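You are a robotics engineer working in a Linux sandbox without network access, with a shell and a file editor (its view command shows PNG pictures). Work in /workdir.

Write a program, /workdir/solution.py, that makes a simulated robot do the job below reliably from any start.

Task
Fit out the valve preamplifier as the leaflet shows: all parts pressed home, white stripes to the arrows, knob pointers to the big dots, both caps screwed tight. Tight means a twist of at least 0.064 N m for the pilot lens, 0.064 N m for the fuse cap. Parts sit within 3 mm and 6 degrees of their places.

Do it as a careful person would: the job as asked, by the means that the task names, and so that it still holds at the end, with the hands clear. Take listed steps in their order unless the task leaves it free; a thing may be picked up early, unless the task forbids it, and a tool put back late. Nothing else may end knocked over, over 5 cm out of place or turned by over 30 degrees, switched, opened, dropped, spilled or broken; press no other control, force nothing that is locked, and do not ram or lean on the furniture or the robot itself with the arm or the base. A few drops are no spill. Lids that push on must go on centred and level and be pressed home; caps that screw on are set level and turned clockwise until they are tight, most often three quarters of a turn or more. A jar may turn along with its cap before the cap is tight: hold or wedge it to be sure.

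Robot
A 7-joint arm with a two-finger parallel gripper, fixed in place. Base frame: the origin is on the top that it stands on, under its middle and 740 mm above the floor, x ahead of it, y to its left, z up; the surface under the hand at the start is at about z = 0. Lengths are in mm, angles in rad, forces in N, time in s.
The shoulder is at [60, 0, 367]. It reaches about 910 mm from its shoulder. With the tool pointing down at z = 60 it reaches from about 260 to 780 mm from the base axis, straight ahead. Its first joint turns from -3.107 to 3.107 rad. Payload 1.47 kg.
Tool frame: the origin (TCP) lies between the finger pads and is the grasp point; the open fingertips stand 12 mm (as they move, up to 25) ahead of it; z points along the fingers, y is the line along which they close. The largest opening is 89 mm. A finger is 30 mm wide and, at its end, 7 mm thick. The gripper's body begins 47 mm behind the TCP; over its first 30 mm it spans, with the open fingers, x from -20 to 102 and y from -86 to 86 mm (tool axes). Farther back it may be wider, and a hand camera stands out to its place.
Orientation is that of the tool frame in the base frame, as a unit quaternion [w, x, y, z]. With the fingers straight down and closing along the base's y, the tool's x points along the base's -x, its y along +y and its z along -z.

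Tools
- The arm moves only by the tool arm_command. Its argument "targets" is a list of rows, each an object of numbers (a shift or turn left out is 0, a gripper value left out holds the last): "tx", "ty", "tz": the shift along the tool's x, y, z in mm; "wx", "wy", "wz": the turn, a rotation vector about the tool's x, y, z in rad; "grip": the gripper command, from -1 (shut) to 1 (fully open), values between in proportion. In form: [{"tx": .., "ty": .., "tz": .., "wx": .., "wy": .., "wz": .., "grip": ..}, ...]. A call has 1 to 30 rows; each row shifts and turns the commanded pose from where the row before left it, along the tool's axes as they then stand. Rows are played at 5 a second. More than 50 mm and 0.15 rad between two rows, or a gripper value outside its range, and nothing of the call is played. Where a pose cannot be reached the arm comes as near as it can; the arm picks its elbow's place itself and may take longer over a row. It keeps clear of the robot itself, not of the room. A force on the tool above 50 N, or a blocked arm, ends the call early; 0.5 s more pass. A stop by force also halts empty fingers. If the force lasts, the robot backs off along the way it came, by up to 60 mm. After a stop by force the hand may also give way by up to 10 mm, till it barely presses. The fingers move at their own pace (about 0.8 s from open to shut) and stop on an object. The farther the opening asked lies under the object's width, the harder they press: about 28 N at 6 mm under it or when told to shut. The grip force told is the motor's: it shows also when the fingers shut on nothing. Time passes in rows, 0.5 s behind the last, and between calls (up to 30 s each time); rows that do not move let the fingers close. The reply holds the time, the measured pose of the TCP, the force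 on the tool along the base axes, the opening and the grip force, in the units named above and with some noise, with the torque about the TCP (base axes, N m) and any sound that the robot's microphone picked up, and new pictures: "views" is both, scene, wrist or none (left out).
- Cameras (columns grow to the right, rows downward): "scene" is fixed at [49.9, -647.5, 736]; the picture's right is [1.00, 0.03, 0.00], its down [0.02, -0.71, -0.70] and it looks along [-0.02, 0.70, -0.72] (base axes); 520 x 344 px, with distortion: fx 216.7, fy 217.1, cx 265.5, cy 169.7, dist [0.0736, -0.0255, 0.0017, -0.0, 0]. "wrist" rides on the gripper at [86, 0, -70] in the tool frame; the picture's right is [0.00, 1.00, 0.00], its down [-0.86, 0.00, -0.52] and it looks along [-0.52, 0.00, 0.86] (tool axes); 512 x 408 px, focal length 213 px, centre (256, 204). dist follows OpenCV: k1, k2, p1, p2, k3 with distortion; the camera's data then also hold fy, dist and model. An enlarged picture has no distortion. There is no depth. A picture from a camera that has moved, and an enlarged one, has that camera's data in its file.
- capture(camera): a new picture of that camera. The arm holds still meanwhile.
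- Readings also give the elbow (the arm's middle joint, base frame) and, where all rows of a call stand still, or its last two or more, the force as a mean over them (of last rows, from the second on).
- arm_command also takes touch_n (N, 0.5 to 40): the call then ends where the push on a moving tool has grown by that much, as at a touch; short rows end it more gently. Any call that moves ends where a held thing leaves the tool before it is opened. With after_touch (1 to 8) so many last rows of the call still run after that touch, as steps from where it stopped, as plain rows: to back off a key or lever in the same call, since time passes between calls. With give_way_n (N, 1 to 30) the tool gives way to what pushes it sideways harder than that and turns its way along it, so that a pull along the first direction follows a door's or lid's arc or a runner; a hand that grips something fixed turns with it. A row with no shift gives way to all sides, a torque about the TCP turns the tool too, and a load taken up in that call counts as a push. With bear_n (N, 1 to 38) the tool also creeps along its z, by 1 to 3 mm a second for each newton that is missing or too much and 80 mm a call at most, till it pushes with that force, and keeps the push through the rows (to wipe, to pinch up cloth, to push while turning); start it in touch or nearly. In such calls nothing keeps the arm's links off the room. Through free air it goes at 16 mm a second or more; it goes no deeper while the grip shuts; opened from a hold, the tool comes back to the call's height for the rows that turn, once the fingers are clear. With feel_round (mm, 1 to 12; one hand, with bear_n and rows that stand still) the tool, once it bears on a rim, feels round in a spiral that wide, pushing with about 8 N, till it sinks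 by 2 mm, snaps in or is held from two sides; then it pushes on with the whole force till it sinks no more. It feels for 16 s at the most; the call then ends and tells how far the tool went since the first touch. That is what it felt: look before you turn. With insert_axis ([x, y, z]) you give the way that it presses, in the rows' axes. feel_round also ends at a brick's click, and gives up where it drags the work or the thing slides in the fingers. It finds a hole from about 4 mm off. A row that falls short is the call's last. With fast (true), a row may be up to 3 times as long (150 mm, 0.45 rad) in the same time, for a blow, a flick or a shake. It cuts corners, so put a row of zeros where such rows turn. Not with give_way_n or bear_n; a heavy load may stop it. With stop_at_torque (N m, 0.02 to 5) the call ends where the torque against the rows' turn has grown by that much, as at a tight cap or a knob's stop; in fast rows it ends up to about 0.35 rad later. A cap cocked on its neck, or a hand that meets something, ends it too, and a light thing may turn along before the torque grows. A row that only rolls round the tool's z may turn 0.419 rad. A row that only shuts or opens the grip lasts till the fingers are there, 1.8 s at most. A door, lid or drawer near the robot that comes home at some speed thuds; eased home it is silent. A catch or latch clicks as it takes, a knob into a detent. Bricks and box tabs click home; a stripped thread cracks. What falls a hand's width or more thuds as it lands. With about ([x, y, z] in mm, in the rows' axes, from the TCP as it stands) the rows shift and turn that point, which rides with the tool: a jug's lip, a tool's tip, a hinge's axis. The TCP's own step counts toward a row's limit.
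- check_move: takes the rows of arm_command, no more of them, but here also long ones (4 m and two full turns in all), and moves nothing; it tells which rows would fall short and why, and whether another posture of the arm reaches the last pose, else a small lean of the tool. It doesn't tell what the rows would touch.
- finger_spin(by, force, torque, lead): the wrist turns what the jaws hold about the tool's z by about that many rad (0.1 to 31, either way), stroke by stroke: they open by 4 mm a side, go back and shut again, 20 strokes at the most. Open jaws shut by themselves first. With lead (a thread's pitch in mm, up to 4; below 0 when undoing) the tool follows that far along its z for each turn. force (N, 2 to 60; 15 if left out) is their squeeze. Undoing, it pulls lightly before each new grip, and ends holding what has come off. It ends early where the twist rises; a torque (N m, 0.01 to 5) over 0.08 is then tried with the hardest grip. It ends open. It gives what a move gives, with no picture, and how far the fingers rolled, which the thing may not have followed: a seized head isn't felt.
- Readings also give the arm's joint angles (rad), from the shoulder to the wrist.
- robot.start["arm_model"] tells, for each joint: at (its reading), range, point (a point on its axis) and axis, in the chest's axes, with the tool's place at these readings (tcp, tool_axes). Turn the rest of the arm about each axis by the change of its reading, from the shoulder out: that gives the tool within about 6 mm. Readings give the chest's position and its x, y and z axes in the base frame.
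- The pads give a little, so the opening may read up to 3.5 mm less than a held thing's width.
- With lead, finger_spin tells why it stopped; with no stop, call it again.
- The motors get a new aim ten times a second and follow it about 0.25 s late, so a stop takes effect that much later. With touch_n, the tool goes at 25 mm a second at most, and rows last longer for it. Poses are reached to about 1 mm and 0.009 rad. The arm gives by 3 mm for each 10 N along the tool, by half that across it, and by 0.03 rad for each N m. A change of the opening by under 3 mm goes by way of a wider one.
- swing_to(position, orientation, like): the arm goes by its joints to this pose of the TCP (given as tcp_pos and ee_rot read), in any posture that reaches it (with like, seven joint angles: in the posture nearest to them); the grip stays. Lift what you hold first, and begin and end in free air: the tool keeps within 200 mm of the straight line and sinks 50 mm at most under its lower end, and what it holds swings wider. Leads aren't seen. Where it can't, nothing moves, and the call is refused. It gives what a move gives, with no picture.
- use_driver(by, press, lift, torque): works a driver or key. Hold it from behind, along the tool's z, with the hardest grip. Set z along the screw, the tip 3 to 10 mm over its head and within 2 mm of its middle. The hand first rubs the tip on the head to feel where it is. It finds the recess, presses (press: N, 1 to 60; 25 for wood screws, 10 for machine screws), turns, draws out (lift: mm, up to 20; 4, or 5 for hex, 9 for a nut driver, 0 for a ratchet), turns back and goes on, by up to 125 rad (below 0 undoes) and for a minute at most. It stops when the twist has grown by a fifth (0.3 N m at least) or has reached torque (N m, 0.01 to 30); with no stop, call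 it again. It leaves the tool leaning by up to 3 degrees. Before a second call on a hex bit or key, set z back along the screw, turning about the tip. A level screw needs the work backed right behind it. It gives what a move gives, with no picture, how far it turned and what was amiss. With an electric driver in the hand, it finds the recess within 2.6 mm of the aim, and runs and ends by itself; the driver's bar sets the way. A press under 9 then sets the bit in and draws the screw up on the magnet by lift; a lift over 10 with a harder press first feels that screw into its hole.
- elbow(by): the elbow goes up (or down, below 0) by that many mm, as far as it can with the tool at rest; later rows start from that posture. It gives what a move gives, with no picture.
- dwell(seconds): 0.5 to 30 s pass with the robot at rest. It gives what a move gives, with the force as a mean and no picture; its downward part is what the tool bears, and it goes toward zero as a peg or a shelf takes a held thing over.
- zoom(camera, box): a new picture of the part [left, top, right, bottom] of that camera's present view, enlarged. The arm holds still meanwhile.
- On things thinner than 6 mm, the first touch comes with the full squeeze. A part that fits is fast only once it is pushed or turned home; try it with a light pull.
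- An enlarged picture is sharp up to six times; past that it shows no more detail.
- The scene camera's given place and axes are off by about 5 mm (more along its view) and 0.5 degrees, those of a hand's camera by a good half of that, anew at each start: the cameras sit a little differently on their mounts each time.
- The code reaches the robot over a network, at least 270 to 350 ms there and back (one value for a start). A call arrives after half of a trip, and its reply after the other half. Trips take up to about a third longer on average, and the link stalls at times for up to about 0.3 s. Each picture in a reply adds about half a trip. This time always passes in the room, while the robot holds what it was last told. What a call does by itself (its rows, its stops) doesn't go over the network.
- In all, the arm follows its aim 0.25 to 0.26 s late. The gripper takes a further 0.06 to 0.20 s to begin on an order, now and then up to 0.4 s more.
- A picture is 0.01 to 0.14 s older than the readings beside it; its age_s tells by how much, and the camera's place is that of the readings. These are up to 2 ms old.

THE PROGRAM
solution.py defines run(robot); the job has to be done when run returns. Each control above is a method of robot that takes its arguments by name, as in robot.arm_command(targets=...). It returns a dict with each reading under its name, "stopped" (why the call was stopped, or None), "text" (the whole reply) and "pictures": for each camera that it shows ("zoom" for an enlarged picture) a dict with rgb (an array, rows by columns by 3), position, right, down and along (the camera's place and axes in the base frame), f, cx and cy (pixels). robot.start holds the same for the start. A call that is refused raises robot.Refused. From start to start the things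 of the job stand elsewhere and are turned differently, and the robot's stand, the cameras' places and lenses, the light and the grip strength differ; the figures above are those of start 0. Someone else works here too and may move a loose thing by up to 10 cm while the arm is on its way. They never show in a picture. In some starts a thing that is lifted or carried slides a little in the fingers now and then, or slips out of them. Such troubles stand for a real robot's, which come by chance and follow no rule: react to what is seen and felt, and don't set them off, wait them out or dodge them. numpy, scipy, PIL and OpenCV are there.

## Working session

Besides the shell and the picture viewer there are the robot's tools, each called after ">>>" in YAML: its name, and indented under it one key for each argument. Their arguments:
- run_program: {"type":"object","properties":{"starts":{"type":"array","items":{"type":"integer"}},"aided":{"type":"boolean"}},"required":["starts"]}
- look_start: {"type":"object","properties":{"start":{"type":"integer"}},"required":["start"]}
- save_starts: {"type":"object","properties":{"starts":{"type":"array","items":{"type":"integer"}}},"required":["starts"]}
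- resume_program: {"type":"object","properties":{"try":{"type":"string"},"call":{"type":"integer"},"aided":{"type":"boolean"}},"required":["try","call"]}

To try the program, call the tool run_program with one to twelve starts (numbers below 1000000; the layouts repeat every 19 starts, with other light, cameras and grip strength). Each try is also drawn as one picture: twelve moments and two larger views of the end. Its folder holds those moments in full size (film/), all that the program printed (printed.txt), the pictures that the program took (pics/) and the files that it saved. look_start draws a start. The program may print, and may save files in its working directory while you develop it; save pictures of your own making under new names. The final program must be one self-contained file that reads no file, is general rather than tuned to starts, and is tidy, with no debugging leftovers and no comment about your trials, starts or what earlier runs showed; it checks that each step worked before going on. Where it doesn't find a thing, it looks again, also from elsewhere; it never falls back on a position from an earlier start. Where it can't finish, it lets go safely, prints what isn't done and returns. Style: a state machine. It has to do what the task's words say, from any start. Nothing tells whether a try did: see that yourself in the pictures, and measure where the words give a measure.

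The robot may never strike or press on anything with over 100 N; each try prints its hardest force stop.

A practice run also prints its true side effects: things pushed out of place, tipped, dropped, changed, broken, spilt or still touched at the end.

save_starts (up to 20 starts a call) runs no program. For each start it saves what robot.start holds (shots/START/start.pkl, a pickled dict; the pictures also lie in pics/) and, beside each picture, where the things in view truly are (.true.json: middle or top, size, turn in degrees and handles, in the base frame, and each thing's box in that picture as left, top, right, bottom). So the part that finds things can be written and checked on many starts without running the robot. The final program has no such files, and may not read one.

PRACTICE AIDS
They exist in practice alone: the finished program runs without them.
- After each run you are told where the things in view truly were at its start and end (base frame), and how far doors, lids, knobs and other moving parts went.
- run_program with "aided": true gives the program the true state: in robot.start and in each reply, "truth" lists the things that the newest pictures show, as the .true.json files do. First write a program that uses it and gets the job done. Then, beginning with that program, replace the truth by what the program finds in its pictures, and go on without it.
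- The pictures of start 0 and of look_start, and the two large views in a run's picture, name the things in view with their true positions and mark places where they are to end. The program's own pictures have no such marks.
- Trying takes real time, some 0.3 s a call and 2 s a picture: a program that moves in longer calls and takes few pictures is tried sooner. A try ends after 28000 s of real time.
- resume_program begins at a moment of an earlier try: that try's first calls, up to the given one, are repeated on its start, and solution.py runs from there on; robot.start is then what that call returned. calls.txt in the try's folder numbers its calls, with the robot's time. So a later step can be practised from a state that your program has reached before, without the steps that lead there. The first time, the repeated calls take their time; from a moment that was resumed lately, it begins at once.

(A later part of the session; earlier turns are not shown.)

```bash
cd /workdir; cat tmp/kin.py; for s in 74 93 82 73; do echo "=== $s"; cut -c1-260 runs/025_start$s/debug.txt | sed -n 1,60p; done
```

```text
from ds import *
M=pickle.load(open('/workdir/shots/0/start.pkl','rb'))['arm_model']
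AT,PT,AX,RG=(np.array(M[k]) for k in ('at','point','axis','range')); PT=PT+Z*367; AX=unit(AX)
def fk(q):
    T=Pose(); J=[]
    for k in range(7):
        J.append((T.out(PT[k]),T.R@AX[k])); R=turn(AX[k]*(q[k]-AT[k])); T=T@Pose(PT[k]-R@PT[k],R)
    return T@Pose(np.array(M['tcp'])+Z*367,np.diag([-1.,1,-1])),J
def step(q,goal,n=8):
    for _ in range(n):
        T,J=fk(q); e=np.r_[(goal.p-T.p)/300,rotvec_of(goal.R@T.R.T)]
        A=np.array([np.r_[np.cross(a,T.p-p)/300,a] for p,a in J]).T
        q=np.clip(q+A.T@np.linalg.solve(A@A.T+1e-4*np.eye(6),e),RG[:,0],RG[:,1])
    return q,fk(q)[0].gap(goal)
if __name__=='__main__':
    r=np.random.default_rng(0); n=0
    while n<25:
        q=np.array([r.uniform(-1,1),r.uniform(-.5,1.7),0,r.uniform(0,3.1),r.uniform(-1.5,1.5),r.uniform(-.3,2.5),r.uniform(-3,3)]); T,J=fk(q)
        if not(0<T.p[2]<300 and T.R[2,2]<-.4): continue
        n+=1; m=joint_room(T.p,T.R); sp=norm(J[4][0]-SHOULDER)
        print(q[[1,3,4,5,6]],'r %.0f'%stretch(T.p),'span %.0f %.0f'%(sp,m[1]*50+135),'bend %.2f %.2f'%(np.sin(q[5]),m[3]*.3+.25),'roll %.2f %.2f %.2f'%(np.pi-abs(q[6]),m[4]*.6+.35,np.pi-abs(wrist_parts(T.p,T.R)[0]-np.pi)))
=== 74
calibrated ['0.95'] [137.7 378.1  -0. ] [-0.1  1.6 -0.2 -4.3  4.1 -1.6]
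 straighten [-0.23, -1.189, -0.965, 2.379, -0.867, 1.66, -0.745] -> [-1.443, -0.337, -0.049, 2.171, -0.019, 1.306, -1.141]
 straighten [-0.681, -0.752, 1.948, 2.032, 0.524, 1.176, -1.335] -> [1.279, -0.339, 0.033, 2.175, 0.01, 1.3, -1.002]
calibrated ['0.94'] [137.7 378.1  -0. ] [-0.1  1.  -0.2 -5.9  4.  -1.1]
survey [137.7 378.1  -0. ] 13.2 19 [-0.129  0.954 -0.249 -0.006  0.004 -0.001]
early []
== pilot lens t 132
 identify lens [371. -81.  16.] 0.53: [('lens', '0.45', '0.61'), ('lens', '0.44', '0.58'), ('fuse cap', '0.16', '0.38'), ('rectifier', '0.15', '0.21')]
 study lens [371.  -78.9  16.1] [-0.  0.  1.] mark 1.00 views 2 
 plan 1.1 seat slant 0 gap 7.0 w 24.8
 still there: share 0.77 moved [-0.4  0.1  0. ] mark 0.0 1.00
 take miss [0.1 0.1 0.2] width 24.5 force [0.  0.1 0.6] 27.9
 fixture 0.94 [ 0.1 -0.  -0. ] in hand: 0.73/0.71 [-3. -1.  0.] share 0.70 moved [-0.4 -0.  -0.3] 0.1 mark 0.0 0.00 TRUE[ 164.   -91.8 -101.8] tilt 0/0
 trim [-0.1  1.3] [0.4 0.3] [0.4 0.2] [0.4 0.6] [-0.4  0. ] put [ 0.6  0.  -1.4] [-0.1  0.  -0.2] False
 range 4.014 -2.094 -1.1 1.1 [ 2.012  0.021 -0.3    2.899  0.002  0.227 -0.942]
  back [-0.  -0.1 -1.5] [-0.6 -0.2  0.2] [ 1.92   0.021 -0.206  2.899  0.014  0.225 -2.049] None
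  stroke 2.21 2.21 [ 0.6  0.4 -1.9] [3.9 1.7 0.7] [0.04, -0.04, 0.0] 24.2 [ 1.901  0.026 -0.188  2.894  0.021  0.229  0.155] : [[1.0, 0.0, 0.0], [0.0, 1.0, 0.0], [0.0, 0.0, 1.0]]
  back [-0.6 -0.6 -3.4] [ 0.6 -0.5  0.8] [ 1.71   0.031 -0.002  2.896 -0.031  0.222 -2.028] None
  stroke 2.21 4.42 [ 0.3  1.  -3.6] [ 5.   2.8 -0.1] [0.02, -0.12, 0.02] 24.7 [ 1.719  0.035 -0.014  2.897 -0.024  0.211  0.169] : [[1.0, 0.0, 0.0], [0.0, 1.0, 0.0], [0.0, 0.0, 1.0]]
  back [-1.2 -1.5 -2.6] [ 0.1 -0.3  0.4] [ 1.552  0.026  0.154  2.896 -0.052  0.23  -2.004] None
  stroke 2.20 6.62 [ 0.5  1.8 -3.4] [ 4.2  5.6 -0.7] [0.14, -0.02, -0.01] 24.4 [ 1.562  0.035  0.138  2.89  -0.024  0.222  0.171] : [[1.0, 0.0, 0.0], [0.0, 1.0, 0.0], [0.0, 0.0, 1.0]]
  back [-2.  -3.8 -2.5] [ 0.2  0.3 -0.4] [ 1.419  0.021  0.288  2.906 -0.086  0.222 -1.969] None
  stroke 2.20 8.82 [ 0.4  2.6 -2.7] [8.3 8.4 0. ] [0.19, 0.11, 0.01] 24.7 [ 1.435  0.035  0.257  2.89  -0.093  0.215  0.225] : [[1.0, 0.0, 0.0], [0.0, 1.0, 0.0], [0.0, 0.0, 1.0]]
  back [-3.  -6.2 -4.6] [ 0.1 -0.2 -0.7] [ 1.29   0.03   0.417  2.902 -0.072  0.23  -1.983] None
  stroke 2.21 11.03 [ 2.1 -0.3 -2.9] [12.1  9.7 -1.7] [0.26, -0.09, 0.07] 25.0 [ 1.325  0.03   0.36   2.897 -0.096  0.22   0.227] : [[1.0, 0.0, 0.0], [0.0, 1.0, -0.0001], [0.0, 0.0001, 1.0]]
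  back [-4.2 -6.1 -5.3] [ 0.  -0.1  0.4] [ 1.15   0.037  0.553  2.902 -0.075  0.227 -1.979] None
  stroke 1.45 12.48 [-2.  -1.2 -5.8] [ 1.5 -0.6  0.2] [-0.02, 0.0, -0.01] 24.3 [ 1.208  0.047  0.476  2.896 -0.126  0.213 -0.494] : [[1.0, 0.0, 0.0], [0.0, 1.0, 0.0], [0.0, 0.0, 1.0]] stopped in row 16: the torque grew by the amount asked; the commanded pose i
  dwell [-0.06, 0.03, 0.01] [ 1.4 -0.8 -1.1]
 seated: share 0.48 [-0.2 -0.2 -0. ] mark 0.0 1.00 
All parts are fitted.
=== 93
calibrated ['0.95'] [136.6 378.1  -0. ] [ 0.9  3.3 -1.6 -0.1 -4.8  1.6]
 straighten [-0.199, -1.204, -0.96, 2.368, -0.878, 1.688, -0.726] -> [-1.445, -0.335, -0.049, 2.169, -0.016, 1.309, -1.145]
 straighten [-0.677, -0.752, 1.943, 2.032, 0.522, 1.185, -1.34] -> [1.281, -0.337, 0.028, 2.171, 0.014, 1.304, -1.009]
calibrated ['0.95'] [136.7 378.    0. ] [-0.9  2.2 -1.6 -2.7 -0.4  4.2]
survey [136.7 378.    0. ] 13.1 19 [-0.947  2.21  -1.607 -0.003 -0.     0.004]
early []
== pilot lens t 132
 identify lens [370. -80.  16.] 0.55: [('lens', '0.44', '0.62'), ('lens', '0.43', '0.61'), ('fuse cap', '0.16', '0.45'), ('rectifier', '0.14', '0.21')]
 study lens [370.8 -78.5  16. ] [-0.  0.  1.] mark 1.00 views 2 TRUE[-184.8  269.5   -0. ] tilt 0/0
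 plan 1.4 [ 545. -114.    0.] slant 0 gap 7.0 w 24.8
 still there: share 0.77 moved [ 0.1 -0.3 -0. ] mark 0.0 1.00
 take miss [-0.2 -0.3 -0.6] width 24.4 force [-0.2  0.3  0.1] 27.3
 in hand: 0.84/0.84 [-1. -1.  0.] share 0.57 moved [ 0.1 -0.   0.1] 0.1 mark 0.0 0.00 TRUE[-359.2  303.7  -20.3] tilt 0/0
 trim [0.7 0.1] [0.6 0.2] [-0.6  0.6] [-0.2 -1.1] [ 0.2 -0.1] put [ 0.1 -0.1 -0.2] [ 0.3  0.1 -0.2] False
== pilot lens t 183
 identify lens [ 545. -114.   16.] 0.44: [('lens', '0.42', '0.76'), ('lens', '0.42', '0.76'), ('fuse cap', '0.17', '0.46'), ('red knob', '0.17', '0.43')]
 study lens [ 543.9 -114.8   15.9] [ 0. -0.  1.] mark 1.00 views 2 TRUE[-357.9  305.8    0.1] tilt 0/0
 plan 1.6 seat slant 0 gap 7.0 w 24.8
 still there: share 0.70 moved [0.3 0.7 0. ] mark 0.0 1.00
 take miss [ 0.1  0.5 -0.2] width 23.9 force [ 0.2 -0.5 -0.5] 27.7
 fixture 0.97 [0.8 0.5 0. ] in hand: 0.67/0.66 [-3. -1.  0.] share 0.42 moved [-0.2 -0.  -0.2] 0.1 mark 0.0 0.00 TRUE[ 166.1  -92.1 -101.4] tilt 0/0
 trim [-0.7  0.3] [-0.5  0.2] [ 0.4 -0.4] [ 0.3 -0.3] [0.2 0. ] put [ 0.1 -0.3  3.4] [0.8 0.3 0.4] False felt [ 0.5  0.1 -1.8] [-0.3 -0.9  0.6] False stopped in row 7: the force on the tool changed by as much as was asked; the commanded pos
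 spin [ 0.9  0.2 -4.2] 7.994 None
 spin [ 0.2 -0.4 -5.7] 12.375 the twist at the wrist rose to the torque asked for
 seated: share 0.82 [-0.1  0.2 -2. ] mark 0.0 1.00 TRUE[165.6 -91.1 -62.3] tilt 0/0
All parts are fitted.
=== 82
calibrated ['0.91'] [208. 289.  -0.] [-0.7  2.1  3.   1.1 -2.8 -2.6]
 straighten [-0.25, -1.157, -0.967, 2.377, -0.853, 1.637, -0.764] -> [-1.44, -0.337, -0.051, 2.171, -0.019, 1.306, -1.143]
 straighten [0.199, -0.403, 1.25, 2.724, 0.079, 0.66, -0.698] -> [1.164, -0.335, 0.03, 2.169, 0.012, 1.307, -0.848]
calibrated ['0.90'] [208. 289.  -0.] [-0.9  1.9  3.   0.6 -2.2 -2.3]
survey [208. 289.  -0.] -3.3 19 [-0.887  1.936  3.021  0.001 -0.002 -0.002]
early []
 straighten [1.262, 0.237, -0.319, 2.19, 0.222, 1.068, -2.185] -> [1.019, -0.333, -0.003, 2.169, 0.0, 1.306, -1.154]
 push -2.5 [184. 172.  65.] [ 1. 20.  0.] [0.29 0.07 0.96]
 pushed [ 0.6  6.1 -0.2] [ 0.4 -0.6 -0.8] stopped in row 5: the force on the tool changed by as much as was asked; the commanded pose now lies on the row's line, as far along as the tool got
 straighten [0.579, -0.347, 1.012, 2.353, -0.024, 1.127, 0.908] -> [1.438, -0.339, 0.04, 2.173, 0.012, 1.304, 0.822]
 found again True [ -1.5 -13.   -0. ] 0.8
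 lack 25.3 (1.6351336792221045, 0.006028745338188106)
 straighten [1.246, 0.056, -0.024, 2.018, -0.138, 1.395, 1.1] -> [1.159, -0.335, -0.014, 2.169, -0.003, 1.306, 0.983]
 push -2.4 [183. 173.  65.] [ 1. 20. -0.] [0.29 0.07 0.96]
 pushed [-0.6  6.1 -0.5] [ 0.4 -1.3 -0.4] stopped in row 5: the force on the tool changed by as much as was asked; the commanded pose now lies on the row's line, as far along as the tool got
 found again True [ -1.1 -13.6   0. ] 0.9
 lack 23.6 (2.5596796076677437, 0.011365411339995034)
 straighten [0.969, 0.059, 0.26, 2.009, -0.15, 1.401, 1.107] -> [1.154, -0.335, -0.005, 2.169, -0.007, 1.306, 0.976]
 push -2.4 [182. 174.  65.] [ 1. 20. -0.] [0.29 0.07 0.96]
 pushed [-0.6  5.9  0.5] [  8.  -28.8  15.1] None
 pushed [-3.3  7.2 -1. ] [ 0.3 -1.5  1.3] stopped in row 3: the force on the tool passed its limit at 50 N (the readings are from after the stop); the commanded pose is now the measured one
 found again True [ -1.6 -11.7   0. ] 0.5
 lack 19.2 (5.444187904731274, 0.022499671613680376)
 straighten [0.969, 0.063, 0.267, 2.014, -0.154, 1.393, 1.117] -> [1.155, -0.337, -0.003, 2.171, -0.003, 1.304, 0.979]
 push -0.8 [180. 174.  48.] [ 1. 13.  0.] [ 0.26 -0.15  0.96]
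 pushed [-0.1  5.7 -1.2] [ 1.  -9.9  4.8] None
 pushed [-0.   5.9 -1.1] [ -2.4 -20.2   3.5] None
 pushed [-1.6 13.7 -1.1] [ -6.  -19.9   1.4] None
 pushed [-1.6 13.7 -1.1] [ -6.  -19.9   1.4] None
 found again False [-0.6 -0.4  0. ] 0.5
 lack 9.0 (12.702379909412212, 0.04250858677784603)
 straighten [0.983, 0.051, 0.244, 2.021, -0.154, 1.395, 1.105] -> [1.126, -0.33, 0.016, 2.166, 0.002, 1.309, 0.965]
 push 0.1 [386. 210.  48.] [-20.   2.   0.] [0.24 0.17 0.96]
 pushed [-9.  -0.3  2. ] [16.6 -5.6 -6.1] None
 pushed [-16.6  -0.    3.2] [19.3 -9.8  3. ] None
 pushed [-16.7   0.1   3.2] [ 23.5 -14.8   9.8] None
 pushed [-16.9   2.9   1.2] [ 26.9 -14.4  10.2] None
 pushed [-16.9   2.9   1.2] [ 26.9 -14.4  10.2] None
 found again False [2.4 1.5 0. ] 1.5
 lack 3.0 (18.157720797038568, 0.06684157233259656)
 straighten [1.393, -0.881, 0.152, 2.813, 0.133, 1.203, 2.183] -> [1.552, -0.332, -0.044, 2.166, -0.014, 1.311, 1.154]
 push 1.3 [384. 270.  48.] [-13.   2.   0.] [ 0.3  -0.01  0.96]
 pushed [-6.7  0.6  1.5] [10.3 -0.9 -4.9] None
 pushed [-6.8  0.7  1.6] [18.5 -1.5 -7.2] None
 pushed [-8.9  0.6  2.1] [22.5 -4.8 -3.6] None
 pushed [-10.1   0.3   2.2] [24.3 -6.5  3.4] None
 pushed [-10.1   0.3   2.2] [24.3 -6.5  3.4] None
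 found again False [ 4.1 -0.8 -0. ] 0.0
 lack 2.1 (20.59121084887844, 0.07199276464070363)
 straighten [1.592, -0.538, 0.11, 2.62, -0.26, 1.244, 2.037] -> [1.421, -0.337, 0.044, 2.171, 0.014, 1.307, 1.126]
 push 1.3 [ 13. 339.  49.] [13. -2. -0.] [-0. -0.  1.]
 pushed [ 6.5 -0.9 -0. ] [-13.8   2.   -1.8] None
 pushed [ 9.2 -1.5  0.1] [-20.6   2.8  -3.3] None
 pushed [12.2 -2.   0.2] [-21.1   2.7  -5.9] None
 pushed [12.2 -2.   0.2] [-21.1   2.7  -5.9] None
 found again False [-2.2 -0.1  0. ] 0.4
 lack 3.5 (16.40408773272002, 0.06986517031408815)
== pilot lens t 443
 straighten [0.634, -0.648, -0.908, 2.964, -0.593, 1.094, 0.394] -> [-0.19, -0.339, 0.007, 2.173, 0.0, 1.304, -0.122]
 identify lens [183. -72.  16.] 0.55: [('lens', '0.57', '0.46'), ('lens', '0.57', '0.48'), ('fuse cap', '0.20', '0.29'), ('black knob', '0.16', '0.26')]
=== 73
calibrated ['0.95'] [470.5  80.1  -0. ] [-0.1  0.9  1.8  0.8  0.1 -3. ]
 straighten [-0.241, -1.164, -0.958, 2.374, -0.859, 1.653, -0.759] -> [-1.436, -0.335, -0.054, 2.168, -0.017, 1.311, -1.143]
calibrated ['0.93'] [470.5  80.1  -0. ] [ 0.1  0.7  1.9  0.4 -0.3 -3.4]
survey [470.5  80.1  -0. ] -135.0 19 [ 0.096  0.703  1.931  0.    -0.    -0.003]
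early []
== pilot lens t 127
 identify lens [ 503. -117.   16.] 0.56: [('lens', '0.55', '0.68'), ('lens', '0.54', '0.68'), ('fuse cap', '0.18', '0.36'), ('red knob', '0.17', '0.27')]
 study lens [ 503.9 -115.6   16. ] [0. 0. 1.] mark 1.00 views 2 
 plan 1.3 seat slant 0 gap 7.0 w 24.8
 still there: share 0.74 moved [-1.6 -1.3  0. ] mark 0.0 1.00
 take miss [-0.2 -0.2  0.5] width 0.2 force [ 0.9  0.  -0.4] 22.5
pick: the fingers did not close on the lens
 recover [ 504. -116.   34.] [0.  0.8 0.2] 38.8 None [-0.641, 0.62, 0.325, 2.225, -0.522, 0.37, -0.038] None
 straighten [-0.733, 0.454, 0.445, 2.269, -0.396, 0.494, -0.133] -> [-0.25, -0.339, -0.007, 2.171, 0.0, 1.304, -0.415]
== pilot lens t 163
 identify lens [ 504. -116.   16.] 0.55: []
 seek lens [ 504. -116.   20.] 130 [([529.0, -71.0, 16.0], 0.53), ([527.0, -74.0, 16.0], 0.26), ([529.0, -71.0, 16.0], 0.19), ([518.0, -238.0, 153.0], 0.19)]
== pilot lens t 182
 identify lens [529. -71.  16.] 0.53: [('lens', '0.58', '0.55'), ('lens', '0.58', '0.59'), ('red knob', '0.38', '0.38'), ('lens', '0.32', '0.45')]
 study lens [530.3 -70.1  16.1] [-0.  0.  1.] mark 1.00 views 2 
 plan 1.6 [ 170. -340.    0.] slant 15 gap 7.0 w 24.8
 still there: share 0.77 moved [-2.2 -0.9  0. ] mark 0.0 1.00
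 take miss [-0.4 -0.9 -0.3] width 24.8 force [0.6 0.6 0.2] 27.9
 in hand: 0.75/0.75 [-1.  0.  0.] share 0.49 moved [-0.2  0.  -0.1] 0.0 mark 0.0 0.00 
 trim [-0.8  0.7] [-0.1  0.6] [-0.7 -0.5] [0.6 0.8] [ 0.2 -0.6] put [-0.4  0.9  0.4] [1.2 0.7 1.1] False
== pilot lens t 238
 identify lens [ 170. -340.   16.] 0.58: [('lens', '0.49', '0.44'), ('lens', '0.49', '0.66'), ('fuse cap', '0.33', '0.55'), ('black knob', '0.30', '0.36')]
 study lens [ 170.8 -338.3   16. ] [0. 0. 1.] mark 1.00 views 2 
 plan 1.3 [ 434. -388.    0.] slant 0 gap 7.0 w 24.8
 still there: share 0.82 moved [-1.4 -1.3  0. ] mark 0.0 1.00
 take miss [ 0.6 -0.4 -0.1] width 25.2 force [ 0.6 -0.1 -0.1] 27.4
 in hand: 0.71/0.70 [-2.  0.  0.] share 0.58 moved [-0.2 -0.  -0.2] 0.1 mark 0.0 0.00 
 trim [ 0.3 -0.3] [-0.7  0.5] [0.6 0.3] [ 0.5 -0.7] [-0.5 -0.5] put [ 0.9 -0.3  0.6] [0.6 0.4 0.2] False
== fuse cap t 288
 straighten [-0.695, 0.634, -0.11, 1.955, 0.129, 0.56, 1.731] -> [-0.768, -0.335, -0.026, 2.168, -0.014, 1.307, 1.15]
 identify fuse cap [309. -40.  12.] 0.69: [('fuse cap', '0.64', '0.55'), ('fuse cap', '0.46', '0.54'), ('black knob', '0.43', '0.26'), ('lens', '0.22', '0.31')]
 study fuse cap [309.4 -38.9  12.1] [-0. -0.  1.] mark 1.00 views 2 
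 plan 1.9 [ 170. -340.    0.] slant 15 gap 7.0 w 23.0
 still there: share 0.75 moved [-0.  -0.6  0. ] mark 0.0 1.00
 take miss [ 1.3  0.3 -0.8] width 23.0 force [-1.1 -0.1  0. ] 27.6
 in hand: 0.84/0.84 [0. 0. 0.] share 0.70 moved [-0.1  0.  -0.1] 0.1 mark 0.0 0.00 
 trim [0.5 0.5] [-0.   0.3] [-0.   0.3] [-0.   0.3] [-0.   0.3] put [ 0.1 -0.2  0.3] [ 0.5 -0.2 -0.5] False
== fuse cap t 338
 identify fuse cap [ 170. -340.   12.] 0.64: [('fuse cap', '0.58', '0.65'), ('fuse cap', '0.58', '0.63'), ('black knob', '0.42', '0.28'), ('lens', '0.19', '0.28')]
 study fuse cap [ 169.8 -341.    12.1] [ 0. -0.  1.] mark 1.00 views 2 
 plan 0.9 seat slant 0 gap 7.0 w 23.0
 still there: share 0.94 moved [-0.   0.7  0. ] mark 0.0 1.00
 take miss [ 0.2 -0.7  0.1] width 22.7 force [0.3 0.3 0.3] 28.2
 fixture 0.97 [-0.1  0.1  0. ] in hand: 0.88/0.88 [0. 0. 0.] share 0.92 moved [-0.2 -0.  -0.1] 0.0 mark 0.0 0.00 
 trim [ 0.3 -0.8] [ 0.5 -0.8] [-0.4  0.6] [-0.6  0.4] [-0.6  0.5] put [ 0.1 -0.3  2. ] [-0.3  1.  -0.1] False
 range 4.189 -2.094 -1.1 1.1 [ 0.065 -0.07   0.061  2.95   0.007  0.267 -1.075]
  back [-0.1  0.6  1.7] [-0.2  0.2 -0.4] [ 0.164 -0.07  -0.044  2.948 -0.03   0.269 -2.14 ] None
  stroke 2.20 2.20 [ 1.3 -0.   1.3] [ 3.5 -5.4 -0.5] [-0.02, -0.05, 0.02] 22.6 [-0.016 -0.065  0.147  2.951  0.026  0.255  0.017] : [[1.0, 0.0, 0.0], [0.0, 1.0, 0.0], [0.0, 0.0, 1.0]]
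  back [-1.7  0.7  1.1] [ 1.  -0.4 -0.2] [ 0.171 -0.066 -0.049  2.95  -0.037  0.272 -2.142] None
  stroke 2.20 4.40 [ 2.1 -0.1  1.2] [ 6.  -3.   0.3] [0.01, -0.08, -0.01] 22.4 [-0.01  -0.061  0.14   2.944  0.017  0.262  0.014] : [[1.0, 0.0, 0.0], [0.0, 1.0, 0.0], [0.0, 0.0, 1.0]]
  back [-2.7  0.8  1.3] [-0.2 -0.2  0.1] [ 0.187 -0.072 -0.066  2.951 -0.04   0.278 -2.14 ] None
  stroke 2.21 6.61 [ 2.4 -0.2  1.2] [ 9.4 -4.3  0.1] [-0.04, -0.25, 0.02] 22.3 [ 0.009 -0.063  0.12   2.948  0.019  0.255  0.017] : [[1.0, 0.0, -0.0001], [0.0, 1.0, 0.0], [0.0001, 0.0, 1.0]]
  back [-6.1  0.9 -0.8] [-0.1  0.1 -0.3] [ 0.201 -0.066 -0.077  2.955 -0.031  0.276 -2.14 ] None
  stroke 2.20 8.81 [2.7 0.7 0.4] [14.3 -4.5 -2.1] [-0.08, -0.38, 0.02] 22.6 [ 0.019 -0.056  0.11   2.944 -0.005  0.253  0.044] : [[1.0, 0.0, -0.0001], [0.0, 1.0, 0.0], [0.0001, 0.0, 1.0]]
  back [-7.8  0.9 -1.4] [2.2 0.1 0.8] [ 0.216 -0.068 -0.094  2.96  -0.009  0.274 -2.166] None
```

```bash
cd /workdir; ls runs | grep -E "^02[0-3]"; ls -t tmp | head -40; for d in runs/022* runs/023*; do echo == $d; ls $d | head; done 2>/dev/null | head -60
```

```text
020_start1
021_start57
021_start58
021_start59
021_start60
021_start61
021_start62
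021_start63
021_start64
021_start65
021_start67
022_start3
023_start31
sol.py
x1d.py
x1.py
ed2.py
t57.py
src_024
t56.py
o2.txt
o.txt
t55.py
t54.py
a.png
t53.py
e10.py
t52.py
t51.py
t50.py
t49.py
t48.py
t47.py
t46.py
final.py
lint.py
ed1.py
t45.py
t44.py
t43.py
ed.py
t42.py
src_021
t41.py
t40.py
e9.py
t39.py
t38.py
t37.py
t26.py
t31.py
t36.py
t35.py
== runs/022_start3
calls.txt
film
film.png
pics
printed.txt
scan.pk
solution.py
== runs/023_start31
calls.txt
film
film.png
pics
printed.txt
solution.py
```

```bash
cd /workdir; grep -n "swing_to" runs/025_start66/texts.txt | sed -n 1,12p | cut -c1-330; grep -n -B1 -A1 "swing" runs/025_start66/calls.txt | sed -n 1,30p | cut -c1-400; sed -n 1,12p runs/025_start68/debug.txt | cut -c1-200;  grep -E "plan|carry|lack|push" runs/025_start68/debug.txt | head -30 | cut -c1-200
```

```text
2:2 swing_to 6.7 [439.3, -30.1, 400.0] [0.0, 0.1, 0.0] 88.8 [-0.059, -0.337, -0.017, 2.171, -0.005, 1.302, 1.147] | 
61:61 swing_to 104.2 [86.8, -379.1, 399.8] [0.4, -1.0, -1.0] 88.8 [-1.443, -0.333, -0.047, 2.168, -0.019, 1.309, -1.141] | 
113:113 swing_to 181.9 [86.8, -379.7, 399.5] [0.5, 0.0, 0.5] 88.6 [-1.466, -0.335, -0.03, 2.169, -0.009, 1.306, 1.15] | 
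129:129 swing_to 211.6 [424.9, -409.6, 448.0] [0.0, -0.1, 0.1] 22.3 [-0.482, -0.244, -0.328, 2.278, -1.028, 0.377, -0.923] | 
133:134 swing_to 219.6 [312.6, -284.3, 399.6] [0.4, 0.2, -0.1] 22.3 [-0.859, -0.337, 0.012, 2.171, 0.003, 1.306, -1.164] | 
135:136 swing_to 224.4 [427.6, -407.2, 446.6] [0.3, 0.1, -0.7] 22.3 [-0.422, -0.248, -0.379, 2.278, -1.026, 0.38, -0.925] | 
139:141 swing_to 232.6 [315.2, -282.8, 399.9] [0.1, 0.5, -1.2] 22.3 [-0.864, -0.333, 0.023, 2.168, 0.009, 1.307, -1.166] | 
141:143 swing_to 237.4 [426.3, -406.9, 445.5] [0.1, 0.1, -0.4] 22.3 [-0.429, -0.25, -0.377, 2.283, -1.03, 0.37, -0.925] | 
145:148 swing_to 245.5 [314.4, -283.1, 399.4] [0.1, -0.8, -0.2] 22.3 [-0.864, -0.333, 0.021, 2.169, 0.007, 1.306, -1.166] | 
209:212 swing_to 354.7 [432.3, -401.8, 442.9] [0.2, 0.7, -0.9] 22.8 [-0.295, -0.26, -0.494, 2.286, -1.103, 0.37, -0.855] | 
213:217 swing_to 363.0 [318.7, -278.9, 399.5] [0.0, 0.5, 0.0] 22.8 [-0.834, -0.339, 0.01, 2.175, 0.002, 1.302, -1.164] | 
215:219 swing_to 367.5 [427.3, -407.3, 445.9] [0.6, -0.7, -0.4] 22.8 [-0.419, -0.248, -0.386, 2.279, -1.037, 0.375, -0.92] | 
1-1 1.4 s arm_command
2:2 6.7 s swing_to
3-3 12.1 s arm_command
--
60-60 101.6 s arm_command
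61:61 104.2 s swing_to
62-62 104.7 s check_move
--
112-112 179.8 s arm_command
113:113 181.9 s swing_to
114-114 182.4 s check_move
--
128-128 209.3 s arm_command
129:129 211.6 s swing_to
130-130 213.5 s arm_command
--
132-132 218.0 s arm_command
133:133 219.6 s swing_to
134-134 222.2 s arm_command
135:135 224.4 s swing_to
136-136 226.3 s arm_command
--
138-138 230.9 s arm_command
139:139 232.6 s swing_to
140-140 235.2 s arm_command
141:141 237.4 s swing_to
142-142 239.4 s arm_command
--
144-144 243.9 s arm_command
145:145 245.5 s swing_to
 straighten [-1.625, -0.881, 1.199, 2.227, 0.817, 1.405, 2.361] -> [-0.124, -0.339, 0.01, 2.173, 0.002, 1.304, 1.134]
calibrated ['0.94'] [259.7 297.7  -0. ] [-2.8  0.7  5.9  0.2  1.5  0.8]
 straighten [-0.195, -1.218, -0.974, 2.37, -0.899, 1.688, -0.726] -> [-1.443, -0.332, -0.049, 2.166, -0.017, 1.309, -1.147]
 straighten [-0.351, -0.565, 1.604, 2.548, 0.351, 0.695, -1.447] -> [1.018, -0.339, 0.017, 2.175, 0.003, 1.302, -1.164]
calibrated ['0.93'] [259.7 297.7   0. ] [-2.2  0.8  6.   0.2  0.2  0. ]
survey [259.7 297.7   0. ] -92.6 19 [-2.247  0.766  5.965  0.     0.     0.   ]
early []
== fuse cap t 128
 identify fuse cap [225. -20.  12.] 0.65: [('fuse cap', '0.65', '0.59'), ('fuse cap', '0.65', '0.60'), ('black knob', '0.45', '0.35'), ('lens', '0.22', '0.32')]
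 study fuse cap [225.4 -20.7  12.1] [-0. -0.  1.] mark 1.00 views 2 
 straighten [0.054, -0.164, -1.037, 2.909, 0.171, 0.583, -1.464] -> [-0.754, -0.335, 0.003, 2.169, 0.0, 1.306, -1.1]
 plan 1.7 [572. -98.   0.] slant 15 gap 7.0 w 23.0
 identify fuse cap [225. -20.  12.] 0.65: [('fuse cap', '0.65', '0.59'), ('fuse cap', '0.65', '0.60'), ('black knob', '0.45', '0.35'), ('lens', '0.22', '0.32')]
 plan 1.7 [572. -98.   0.] slant 15 gap 7.0 w 23.0
 identify fuse cap [572. -98.  12.] 0.65: [('fuse cap', '0.55', '0.54'), ('fuse cap', '0.55', '0.55'), ('black knob', '0.40', '0.22'), ('lens', '0.20', '0.29')]
 plan 1.6 seat slant 0 gap 7.0 w 23.0
carry: it found no way there; nothing moved
 replan 1.1 seat
carry: it found no way there; nothing moved
 replan 1.1 seat
carry: it found no way there; nothing moved
 replan 1.2 [572. -98.  -0.]
 identify fuse cap [572. -98.  12.] 0.55: [('fuse cap', '0.58', '0.65'), ('fuse cap', '0.57', '0.64'), ('black knob', '0.42', '0.25'), ('lens', '0.23', '0.33')]
 plan 1.3 [572. -98.   0.] slant 0 gap 7.0 w 23.0
 identify fuse cap [572. -98.  12.] 0.58: [('fuse cap', '0.52', '0.62'), ('fuse cap', '0.52', '0.60'), ('black knob', '0.36', '0.21'), ('lens', '0.20', '0.38')]
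 plan 1.6 seat slant 0 gap 7.0 w 23.0
carry: it found no way there; nothing moved
 replan 1.1 seat
carry: it found no way there; nothing moved
 replan 1.1 seat
carry: it found no way there; nothing moved
 replan 1.2 [572. -98.   0.]
 identify fuse cap [572. -98.  12.] 0.52: [('fuse cap', '0.52', '0.52'), ('fuse cap', '0.52', '0.55'), ('black knob', '0.40', '0.22'), ('lens', '0.18', '0.29')]
 plan 1.3 [572. -98.   0.] slant 0 gap 7.0 w 23.0
 identify fuse cap [571. -98.  12.] 0.52: [('fuse cap', '0.47', '0.60'), ('fuse cap', '0.47', '0.57'), ('black knob', '0.29', '0.30'), ('lens', '0.19', '0.27')]
 plan 1.3 [ 548. -206.    0.] slant 0 gap 7.0 w 23.0
 identify fuse cap [ 548. -206.   12.] 0.47: [('fuse cap', '0.47', '0.54'), ('fuse cap', '0.47', '0.55'), ('black knob', '0.33', '0.24'), ('lens', '0.17', '0.26')]
 plan 1.3 [ 548. -206.    0.] slant 0 gap 7.0 w 23.0
 identify fuse cap [ 548. -206.   12.] 0.47: [('fuse cap', '0.46', '0.58'), ('fuse cap', '0.45', '0.59'), ('black knob', '0.29', '0.26'), ('lens', '0.15', '0.26')]
 plan 1.3 [ 548. -206.    0.] slant 0 gap 7.0 w 23.0
 identify fuse cap [ 548. -206.   12.] 0.46: [('fuse cap', '0.47', '0.56'), ('fuse cap', '0.47', '0.52'), ('black knob', '0.30', '0.22'), ('lens', '0.16', '0.33')]
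 plan 1.3 [ 548. -206.    0.] slant 0 gap 7.0 w 23.0
```

```bash
cd /workdir; cat tmp/e10.py; cut -c1-420 runs/023_start31/printed.txt | head -60; cat tmp/t57.py
```

```text
def run(robot):
    arm=Arm(robot)
    def say(tag):
        t=arm.reply['text']; extra=[l for l in t.split('\n') if not l.startswith(('t:','tcp_pos','ee_rot','ft_force','moment','width','grip_force','joint angles','elbow','chest','mean force'))]
        print(tag,arm.pose.p.round(),'r%.0f'%stretch(arm.pose.p),'tilt %.1f'%(angle_between(arm.pose.R[:,2],-Z)/DEG),np.round(arm.reply['joint angles'],2).tolist(),np.round(arm.reply['elbow']),' '.join(extra)[:230])
    def at(r,side,z,roll): return Pose(SHOULDER*vec(1,1,0)+r*level(side)+z*Z,wrist_axes(side,roll,0*Z))
    def swing(rest,like):
        x,y,z,w=Rotation.from_matrix(rest.R).as_quat()
        try: arm.call('swing_to',position=rest.p.tolist(),orientation=[w,x,y,z],like=like); say('swing')
        except robot.Refused as e: print('refused',e)
    arm.grip(30)
    for flip,r,side,roll in ((0,158,.355,np.pi/2),(1,158,.355,1.2),(1,158,.355,-1.2),(0,199,-.79,np.pi/2),(0,208,.93,4.7)):
        print('---',flip,r,side,roll)
        roll%=2*np.pi
        rest=at(340,side,330,roll)
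        arm.follow([arm.pose.shifted(Z*(330-arm.pose.p[2]))]); 
        if not flip: swing(rest,[side,-0.3,0,2.1,0,1.3,np.pi-roll])
        else:
            s=np.sign(np.pi-roll); swing(rest,[side,0,0,2.2,2.8*s,-1.0,-wrap(roll)])
        arm.follow([at(300,side,220,roll)]); say('300')
        for rr in (240,200,r):
            if rr>=r: arm.follow([at(rr,side,220,roll)],20.); say('in')
        for z in (170,128):
            arm.follow([at(r,side,z,roll)],10.); say('down')
        print('check',robot.check_move(targets=arm.rows([at(r,side,93,roll)]))['text'][:300])
        if norm(arm.pose.p-at(r,side,128,roll).p)<4:
            arm.call('finger_spin',by=4.0,force=10); say('spin'); arm.grip(30)
        arm.follow([arm.pose.shifted(Z*90)],20.); arm.follow([at(320,side,260,wrist_parts(arm.pose.p,arm.pose.R)[0])],30.); say('out')
--- 0 158 0.355 1.5707963267948966
swing [379. 118. 330.] r340 tilt 0.1 [0.05, -0.46, 0.27, 2.46, 0.13, 1.13, 1.46] [-25.  10. 650.] 
300 [341. 101. 221.] r299 tilt 0.0 [0.07, -0.44, 0.29, 2.78, 0.17, 0.8, 1.43] [-24.   8. 654.] joints allow a turn about the tool's z of: [2.094, -5.411]
in [285.  85. 219.] r240 tilt 0.2 [0.15, -0.72, 0.24, 2.96, 0.2, 0.89, 1.42] [-94. -13. 619.] joints allow a turn about the tool's z of: [1.92, -5.585]
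in [248.  71. 220.] r201 tilt 0.2 [0.18, -0.96, 0.22, 3.06, 0.21, 1.04, 1.42] [-148.  -25.  578.] joints allow a turn about the tool's z of: [1.571, -5.585]
in [209.  54. 220.] r159 tilt 0.1 [0.05, -1.35, 0.38, 3.16, 0.39, 1.32, 1.26] [-214.    5.  480.] joints allow a turn about the tool's z of: [0.175, -4.189]
down [209.  54. 220.] r159 tilt 0.2 [0.05, -1.34, 0.38, 3.16, 0.39, 1.32, 1.26] [-215.    4.  480.] out of reach, approached as far as the arm can: row 1 (row 1: the arm would meet the robot's body; short by 10.0 mm and 0.0 rad) joints allow a turn about the tool's z of: [0.175, -4.189]
down [209.  54. 220.] r159 tilt 0.2 [0.05, -1.34, 0.38, 3.16, 0.39, 1.32, 1.26] [-215.    4.  480.] out of reach, approached as far as the arm can: row 1 (row 1: the arm would meet the robot's body; short by 9.0 mm and 0.0 rad) joints allow a turn about the tool's z of: [0.175, -4.189]
check would fall short: row 1, 2, 3 (row 1: the arm would meet the robot's body; short by 41.0 mm and 0.0 rad; another posture of the arm reaches the last pose)
out [362. 114. 257.] r322 tilt 0.2 [-0.22, -0.48, 0.57, 2.64, 0.31, 0.94, 1.32] [-27.  50. 645.] joints allow a turn about the tool's z of: [2.094, -5.411]
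--- 1 158 0.355 1.2
swing [378. 119. 330.] r340 tilt 0.2 [-0.54, 0.12, 0.97, 1.95, 3.03, -1.13, -1.08] [138.   4. 654.] 
300 [344. 101. 218.] r302 tilt 0.2 [-0.52, 0.16, 0.94, 2.26, 2.96, -0.79, -1.02] [149.  -4. 651.] joints allow a turn about the tool's z of: [4.189, -3.142]
in [282.  86. 222.] r238 tilt 0.2 [-1.6, 0.24, 2.11, 2.5, 2.84, -0.78, -0.82] [104. -48. 659.] joints allow a turn about the tool's z of: [4.014, -3.316]
in [249.  71. 220.] r202 tilt 0.4 [-1.7, 0.38, 2.29, 2.64, 2.74, -0.81, -0.65] [ 89. -81. 651.] joints allow a turn about the tool's z of: [4.014, -3.316]
in [208.  54. 220.] r157 tilt 0.3 [-1.83, 0.56, 2.47, 2.79, 2.7, -0.86, -0.54] [  60. -124.  638.] joints allow a turn about the tool's z of: [0.175, 0.0]
down [208.  54. 169.] r158 tilt 0.3 [-1.77, 0.38, 2.34, 2.84, 2.68, -0.62, -0.56] [ 82. -79. 653.] joints allow a turn about the tool's z of: [0.698, -0.175]
down [208.  55. 130.] r158 tilt 0.3 [-1.72, 0.14, 2.21, 2.84, 2.84, -0.41, -0.77] [100. -17. 662.] joints allow a turn about the tool's z of: [0.524, 0.0]
check would fall short: row 1 (row 1: the arm would meet the robot's body; short by 36.0 mm and 0.0 rad; another posture of the arm reaches the last pose)
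spin [207.  55. 130.] r157 tilt 0.5 [-1.74, 0.16, 2.24, 2.85, 2.81, -0.4, -0.74] [ 99. -20. 662.] fingers rolled: 0.0 strokes: 0 stopped: the jaws are shut, and hold nothing
out [360. 111. 263.] r320 tilt 0.2 [-0.84, 0.28, 1.38, 2.15, 2.81, -0.96, -0.83] [156. -34. 646.] joints allow a turn about the tool's z of: [4.014, -2.967]
--- 1 158 0.355 -1.2
swing [379. 118. 330.] r340 tilt 0.2 [1.24, 0.13, -0.96, 1.94, -3.03, -1.13, 1.07] [124.  50. 654.] 
300 [340. 102. 222.] r298 tilt 0.2 [1.29, 0.14, -1.01, 2.27, -2.97, -0.8, 1.0] [122.  54. 655.] joints allow a turn about the tool's z of: [3.142, -4.014]
in [285.  85. 218.] r241 tilt 0.4 [2.26, 0.24, -2.03, 2.5, -2.84, -0.77, 0.84] [ 68.  67. 658.] joints allow a turn about the tool's z of: [3.316, -4.014]
in [248.  70. 220.] r201 tilt 0.2 [2.41, 0.4, -2.28, 2.64, -2.72, -0.82, 0.63] [ 23.  88. 649.] joints allow a turn about the tool's z of: [3.316, -4.014]
in [209.  55. 219.] r159 tilt 0.2 [2.48, 0.58, -2.44, 2.79, -2.66, -0.87, 0.48] [-16. 104. 636.] joints allow a turn about the tool's z of: [1.396, -0.698]
down [208.  56. 170.] r158 tilt 0.1 [2.42, 0.41, -2.32, 2.85, -2.63, -0.65, 0.48] [ 20.  85. 652.] joints allow a turn about the tool's z of: [3.491, -0.873]
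down [208.  54. 130.] r157 tilt 0.3 [2.22, 0.23, -2.07, 2.86, -2.67, -0.43, 0.55] [ 72.  58. 658.] joints allow a turn about the tool's z of: [3.491, -0.698]
check every row is in reach
spin [208.  54. 130.] r157 tilt 0.3 [2.22, 0.23, -2.07, 2.86, -2.67, -0.43, 0.55] [ 69.  62. 658.] fingers rolled: 0.0 strokes: 0 stopped: the jaws are shut, and hold nothing
out [360. 111. 258.] r320 tilt 0.4 [1.57, 0.39, -1.47, 2.17, -2.67, -0.99, 0.67] [111. 114. 638.] joints allow a turn about the tool's z of: [3.142, -4.014]
--- 0 199 -0.79 1.5707963267948966
swing [ 299. -241.  330.] r340 tilt 0.1 [-1.13, -0.47, 0.3, 2.46, 0.15, 1.14, 1.44] [ 38.  85. 650.] 
300 [ 271. -213.  218.] r299 tilt 0.3 [-1.09, -0.44, 0.32, 2.78, 0.19, 0.79, 1.43] [ 37.  77. 653.] joints allow a turn about the tool's z of: [2.269, -5.411]
in [ 230. -172.  222.] r241 tilt 0.5 [-1.03, -0.73, 0.26, 2.96, 0.23, 0.9, 1.39] [ -9. 141. 618.] joints allow a turn about the tool's z of: [2.443, -5.585]
in [ 201. -143.  219.] r200 tilt 0.2 [-1.32, -1.09, 0.63, 3.04, 0.6, 1.17, 1.1] [ 29. 242. 536.] joints allow a turn about the tool's z of: [0.698, 0.0]
in [ 200. -141.  221.] r199 tilt 0.2 [-1.31, -1.11, 0.62, 3.04, 0.6, 1.18, 1.11] [ 29. 243. 535.] joints allow a turn about the tool's z of: [0.698, 0.0]
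down [ 200. -140.  208.] r198 tilt 0.3 [-1.3, -1.07, 0.65, 3.07, 0.63, 1.13, 1.11] [ 26. 237. 542.] out of reach, approached as far as the arm can: row 2 (row 2: the arm would meet the robot's body; short by 5.0 mm and 0.0 rad) joints allow a turn about the tool's z of: [0.0, 0.0]
down [ 200. -140.  208.] r198 tilt 0.2 [-1.3, -1.08, 0.65, 3.07, 0.63, 1.13, 1.11] [ 28. 240. 544.] out of reach, approached as far as the arm can: row 1 (row 1: the arm would meet the robot's body; short by 9.0 mm and 0.0 rad) joints allow a turn about the tool's z of: [0.0, 0.0]
check would fall short: row 1, 2, 3 (row 1: the arm would meet the robot's body; short by 37.0 mm and 0.0 rad; another posture of the arm reaches the last pose)
out [ 285. -226.  260.] r319 tilt 0.3 [-1.6, -0.59, 0.78, 2.63, 0.48, 1.02, 1.18] [100. 131. 631.] joints allow a turn about the tool's z of: [2.443, -5.585]
--- 0 208 0.93 4.7
swing [263. 272. 330.] r340 tilt 0.2 [0.92, -0.45, 0.02, 2.46, 0.0, 1.13, -1.56] [ 12. -65. 653.] 
300 [241. 241. 219.] r302 tilt 0.3 [0.91, -0.41, 0.01, 2.78, 0.01, 0.78, -1.57] [ 18. -57. 654.] joints allow a turn about the tool's z of: [5.061, -2.269]
in [203. 192. 220.] r239 tilt 0.2 [0.92, -0.71, 0.02, 2.96, 0.01, 0.89, -1.57] [ -35. -122.  625.] joints allow a turn about the tool's z of: [3.84, -2.443]
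in [184. 166. 219.] r207 tilt 0.3 [0.92, -0.9, 0.02, 3.06, 0.01, 0.99, -1.56] [ -60. -157.  594.] joints allow a turn about the tool's z of: [4.189, -2.443]
down [183. 168. 172.] r208 tilt 0.2 [0.93, -0.73, 0.01, 3.13, 0.02, 0.74, -1.56] [ -38. -120.  622.] joints allow a turn about the tool's z of: [2.443, -2.269]
down [186. 168. 128.] r209 tilt 0.3 [0.92, -0.44, 0.0, 3.16, 0.02, 0.43, -1.58] [ 12. -61. 654.] joints allow a turn about the tool's z of: [1.92, -2.269]
check every row is in reach
spin [186. 167. 128.] r209 tilt 0.3 [0.92, -0.45, 0.0, 3.16, 0.02, 0.43, -1.57] [ 11. -66. 654.] fingers rolled: 0.0 strokes: 0 stopped: the jaws are shut, and hold nothing
out [252. 256. 260.] r320 tilt 0.5 [0.84, -0.42, 0.09, 2.65, 0.04, 0.92, -1.6] [  8. -49. 657.] joints allow a turn about the tool's z of: [4.712, -2.443]
from kin import *
def path(a,b):
    a,b=np.array(a),np.array(b); P=np.array([fk(a+(b-a)*t)[0].p for t in np.linspace(0,1,21)]); print(P[::2].round().T, 'sink',min(P[0,2],P[-1,2])-P[:,2].min(),'off',norm(P-P[0]).max())
path([-0.988, -0.604, 0.166, 2.564, 0.105, 1.178, -1.667],[-1.744, -0.101, 0.89, 2.101, -3.054, -1.103, 1.468])
path([-0.648, -0.609, -0.119, 2.574, -0.077, 1.169, -1.552],[-1.744, -0.101, 0.89, 2.101, -3.054, -1.103, 1.468])
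path([-0.22, -0.48, 0.57, 2.64, 0.31, 0.94, 1.32],[-0.54, 0.12, 0.97, 1.95, 3.03, -1.13, -1.08])
```

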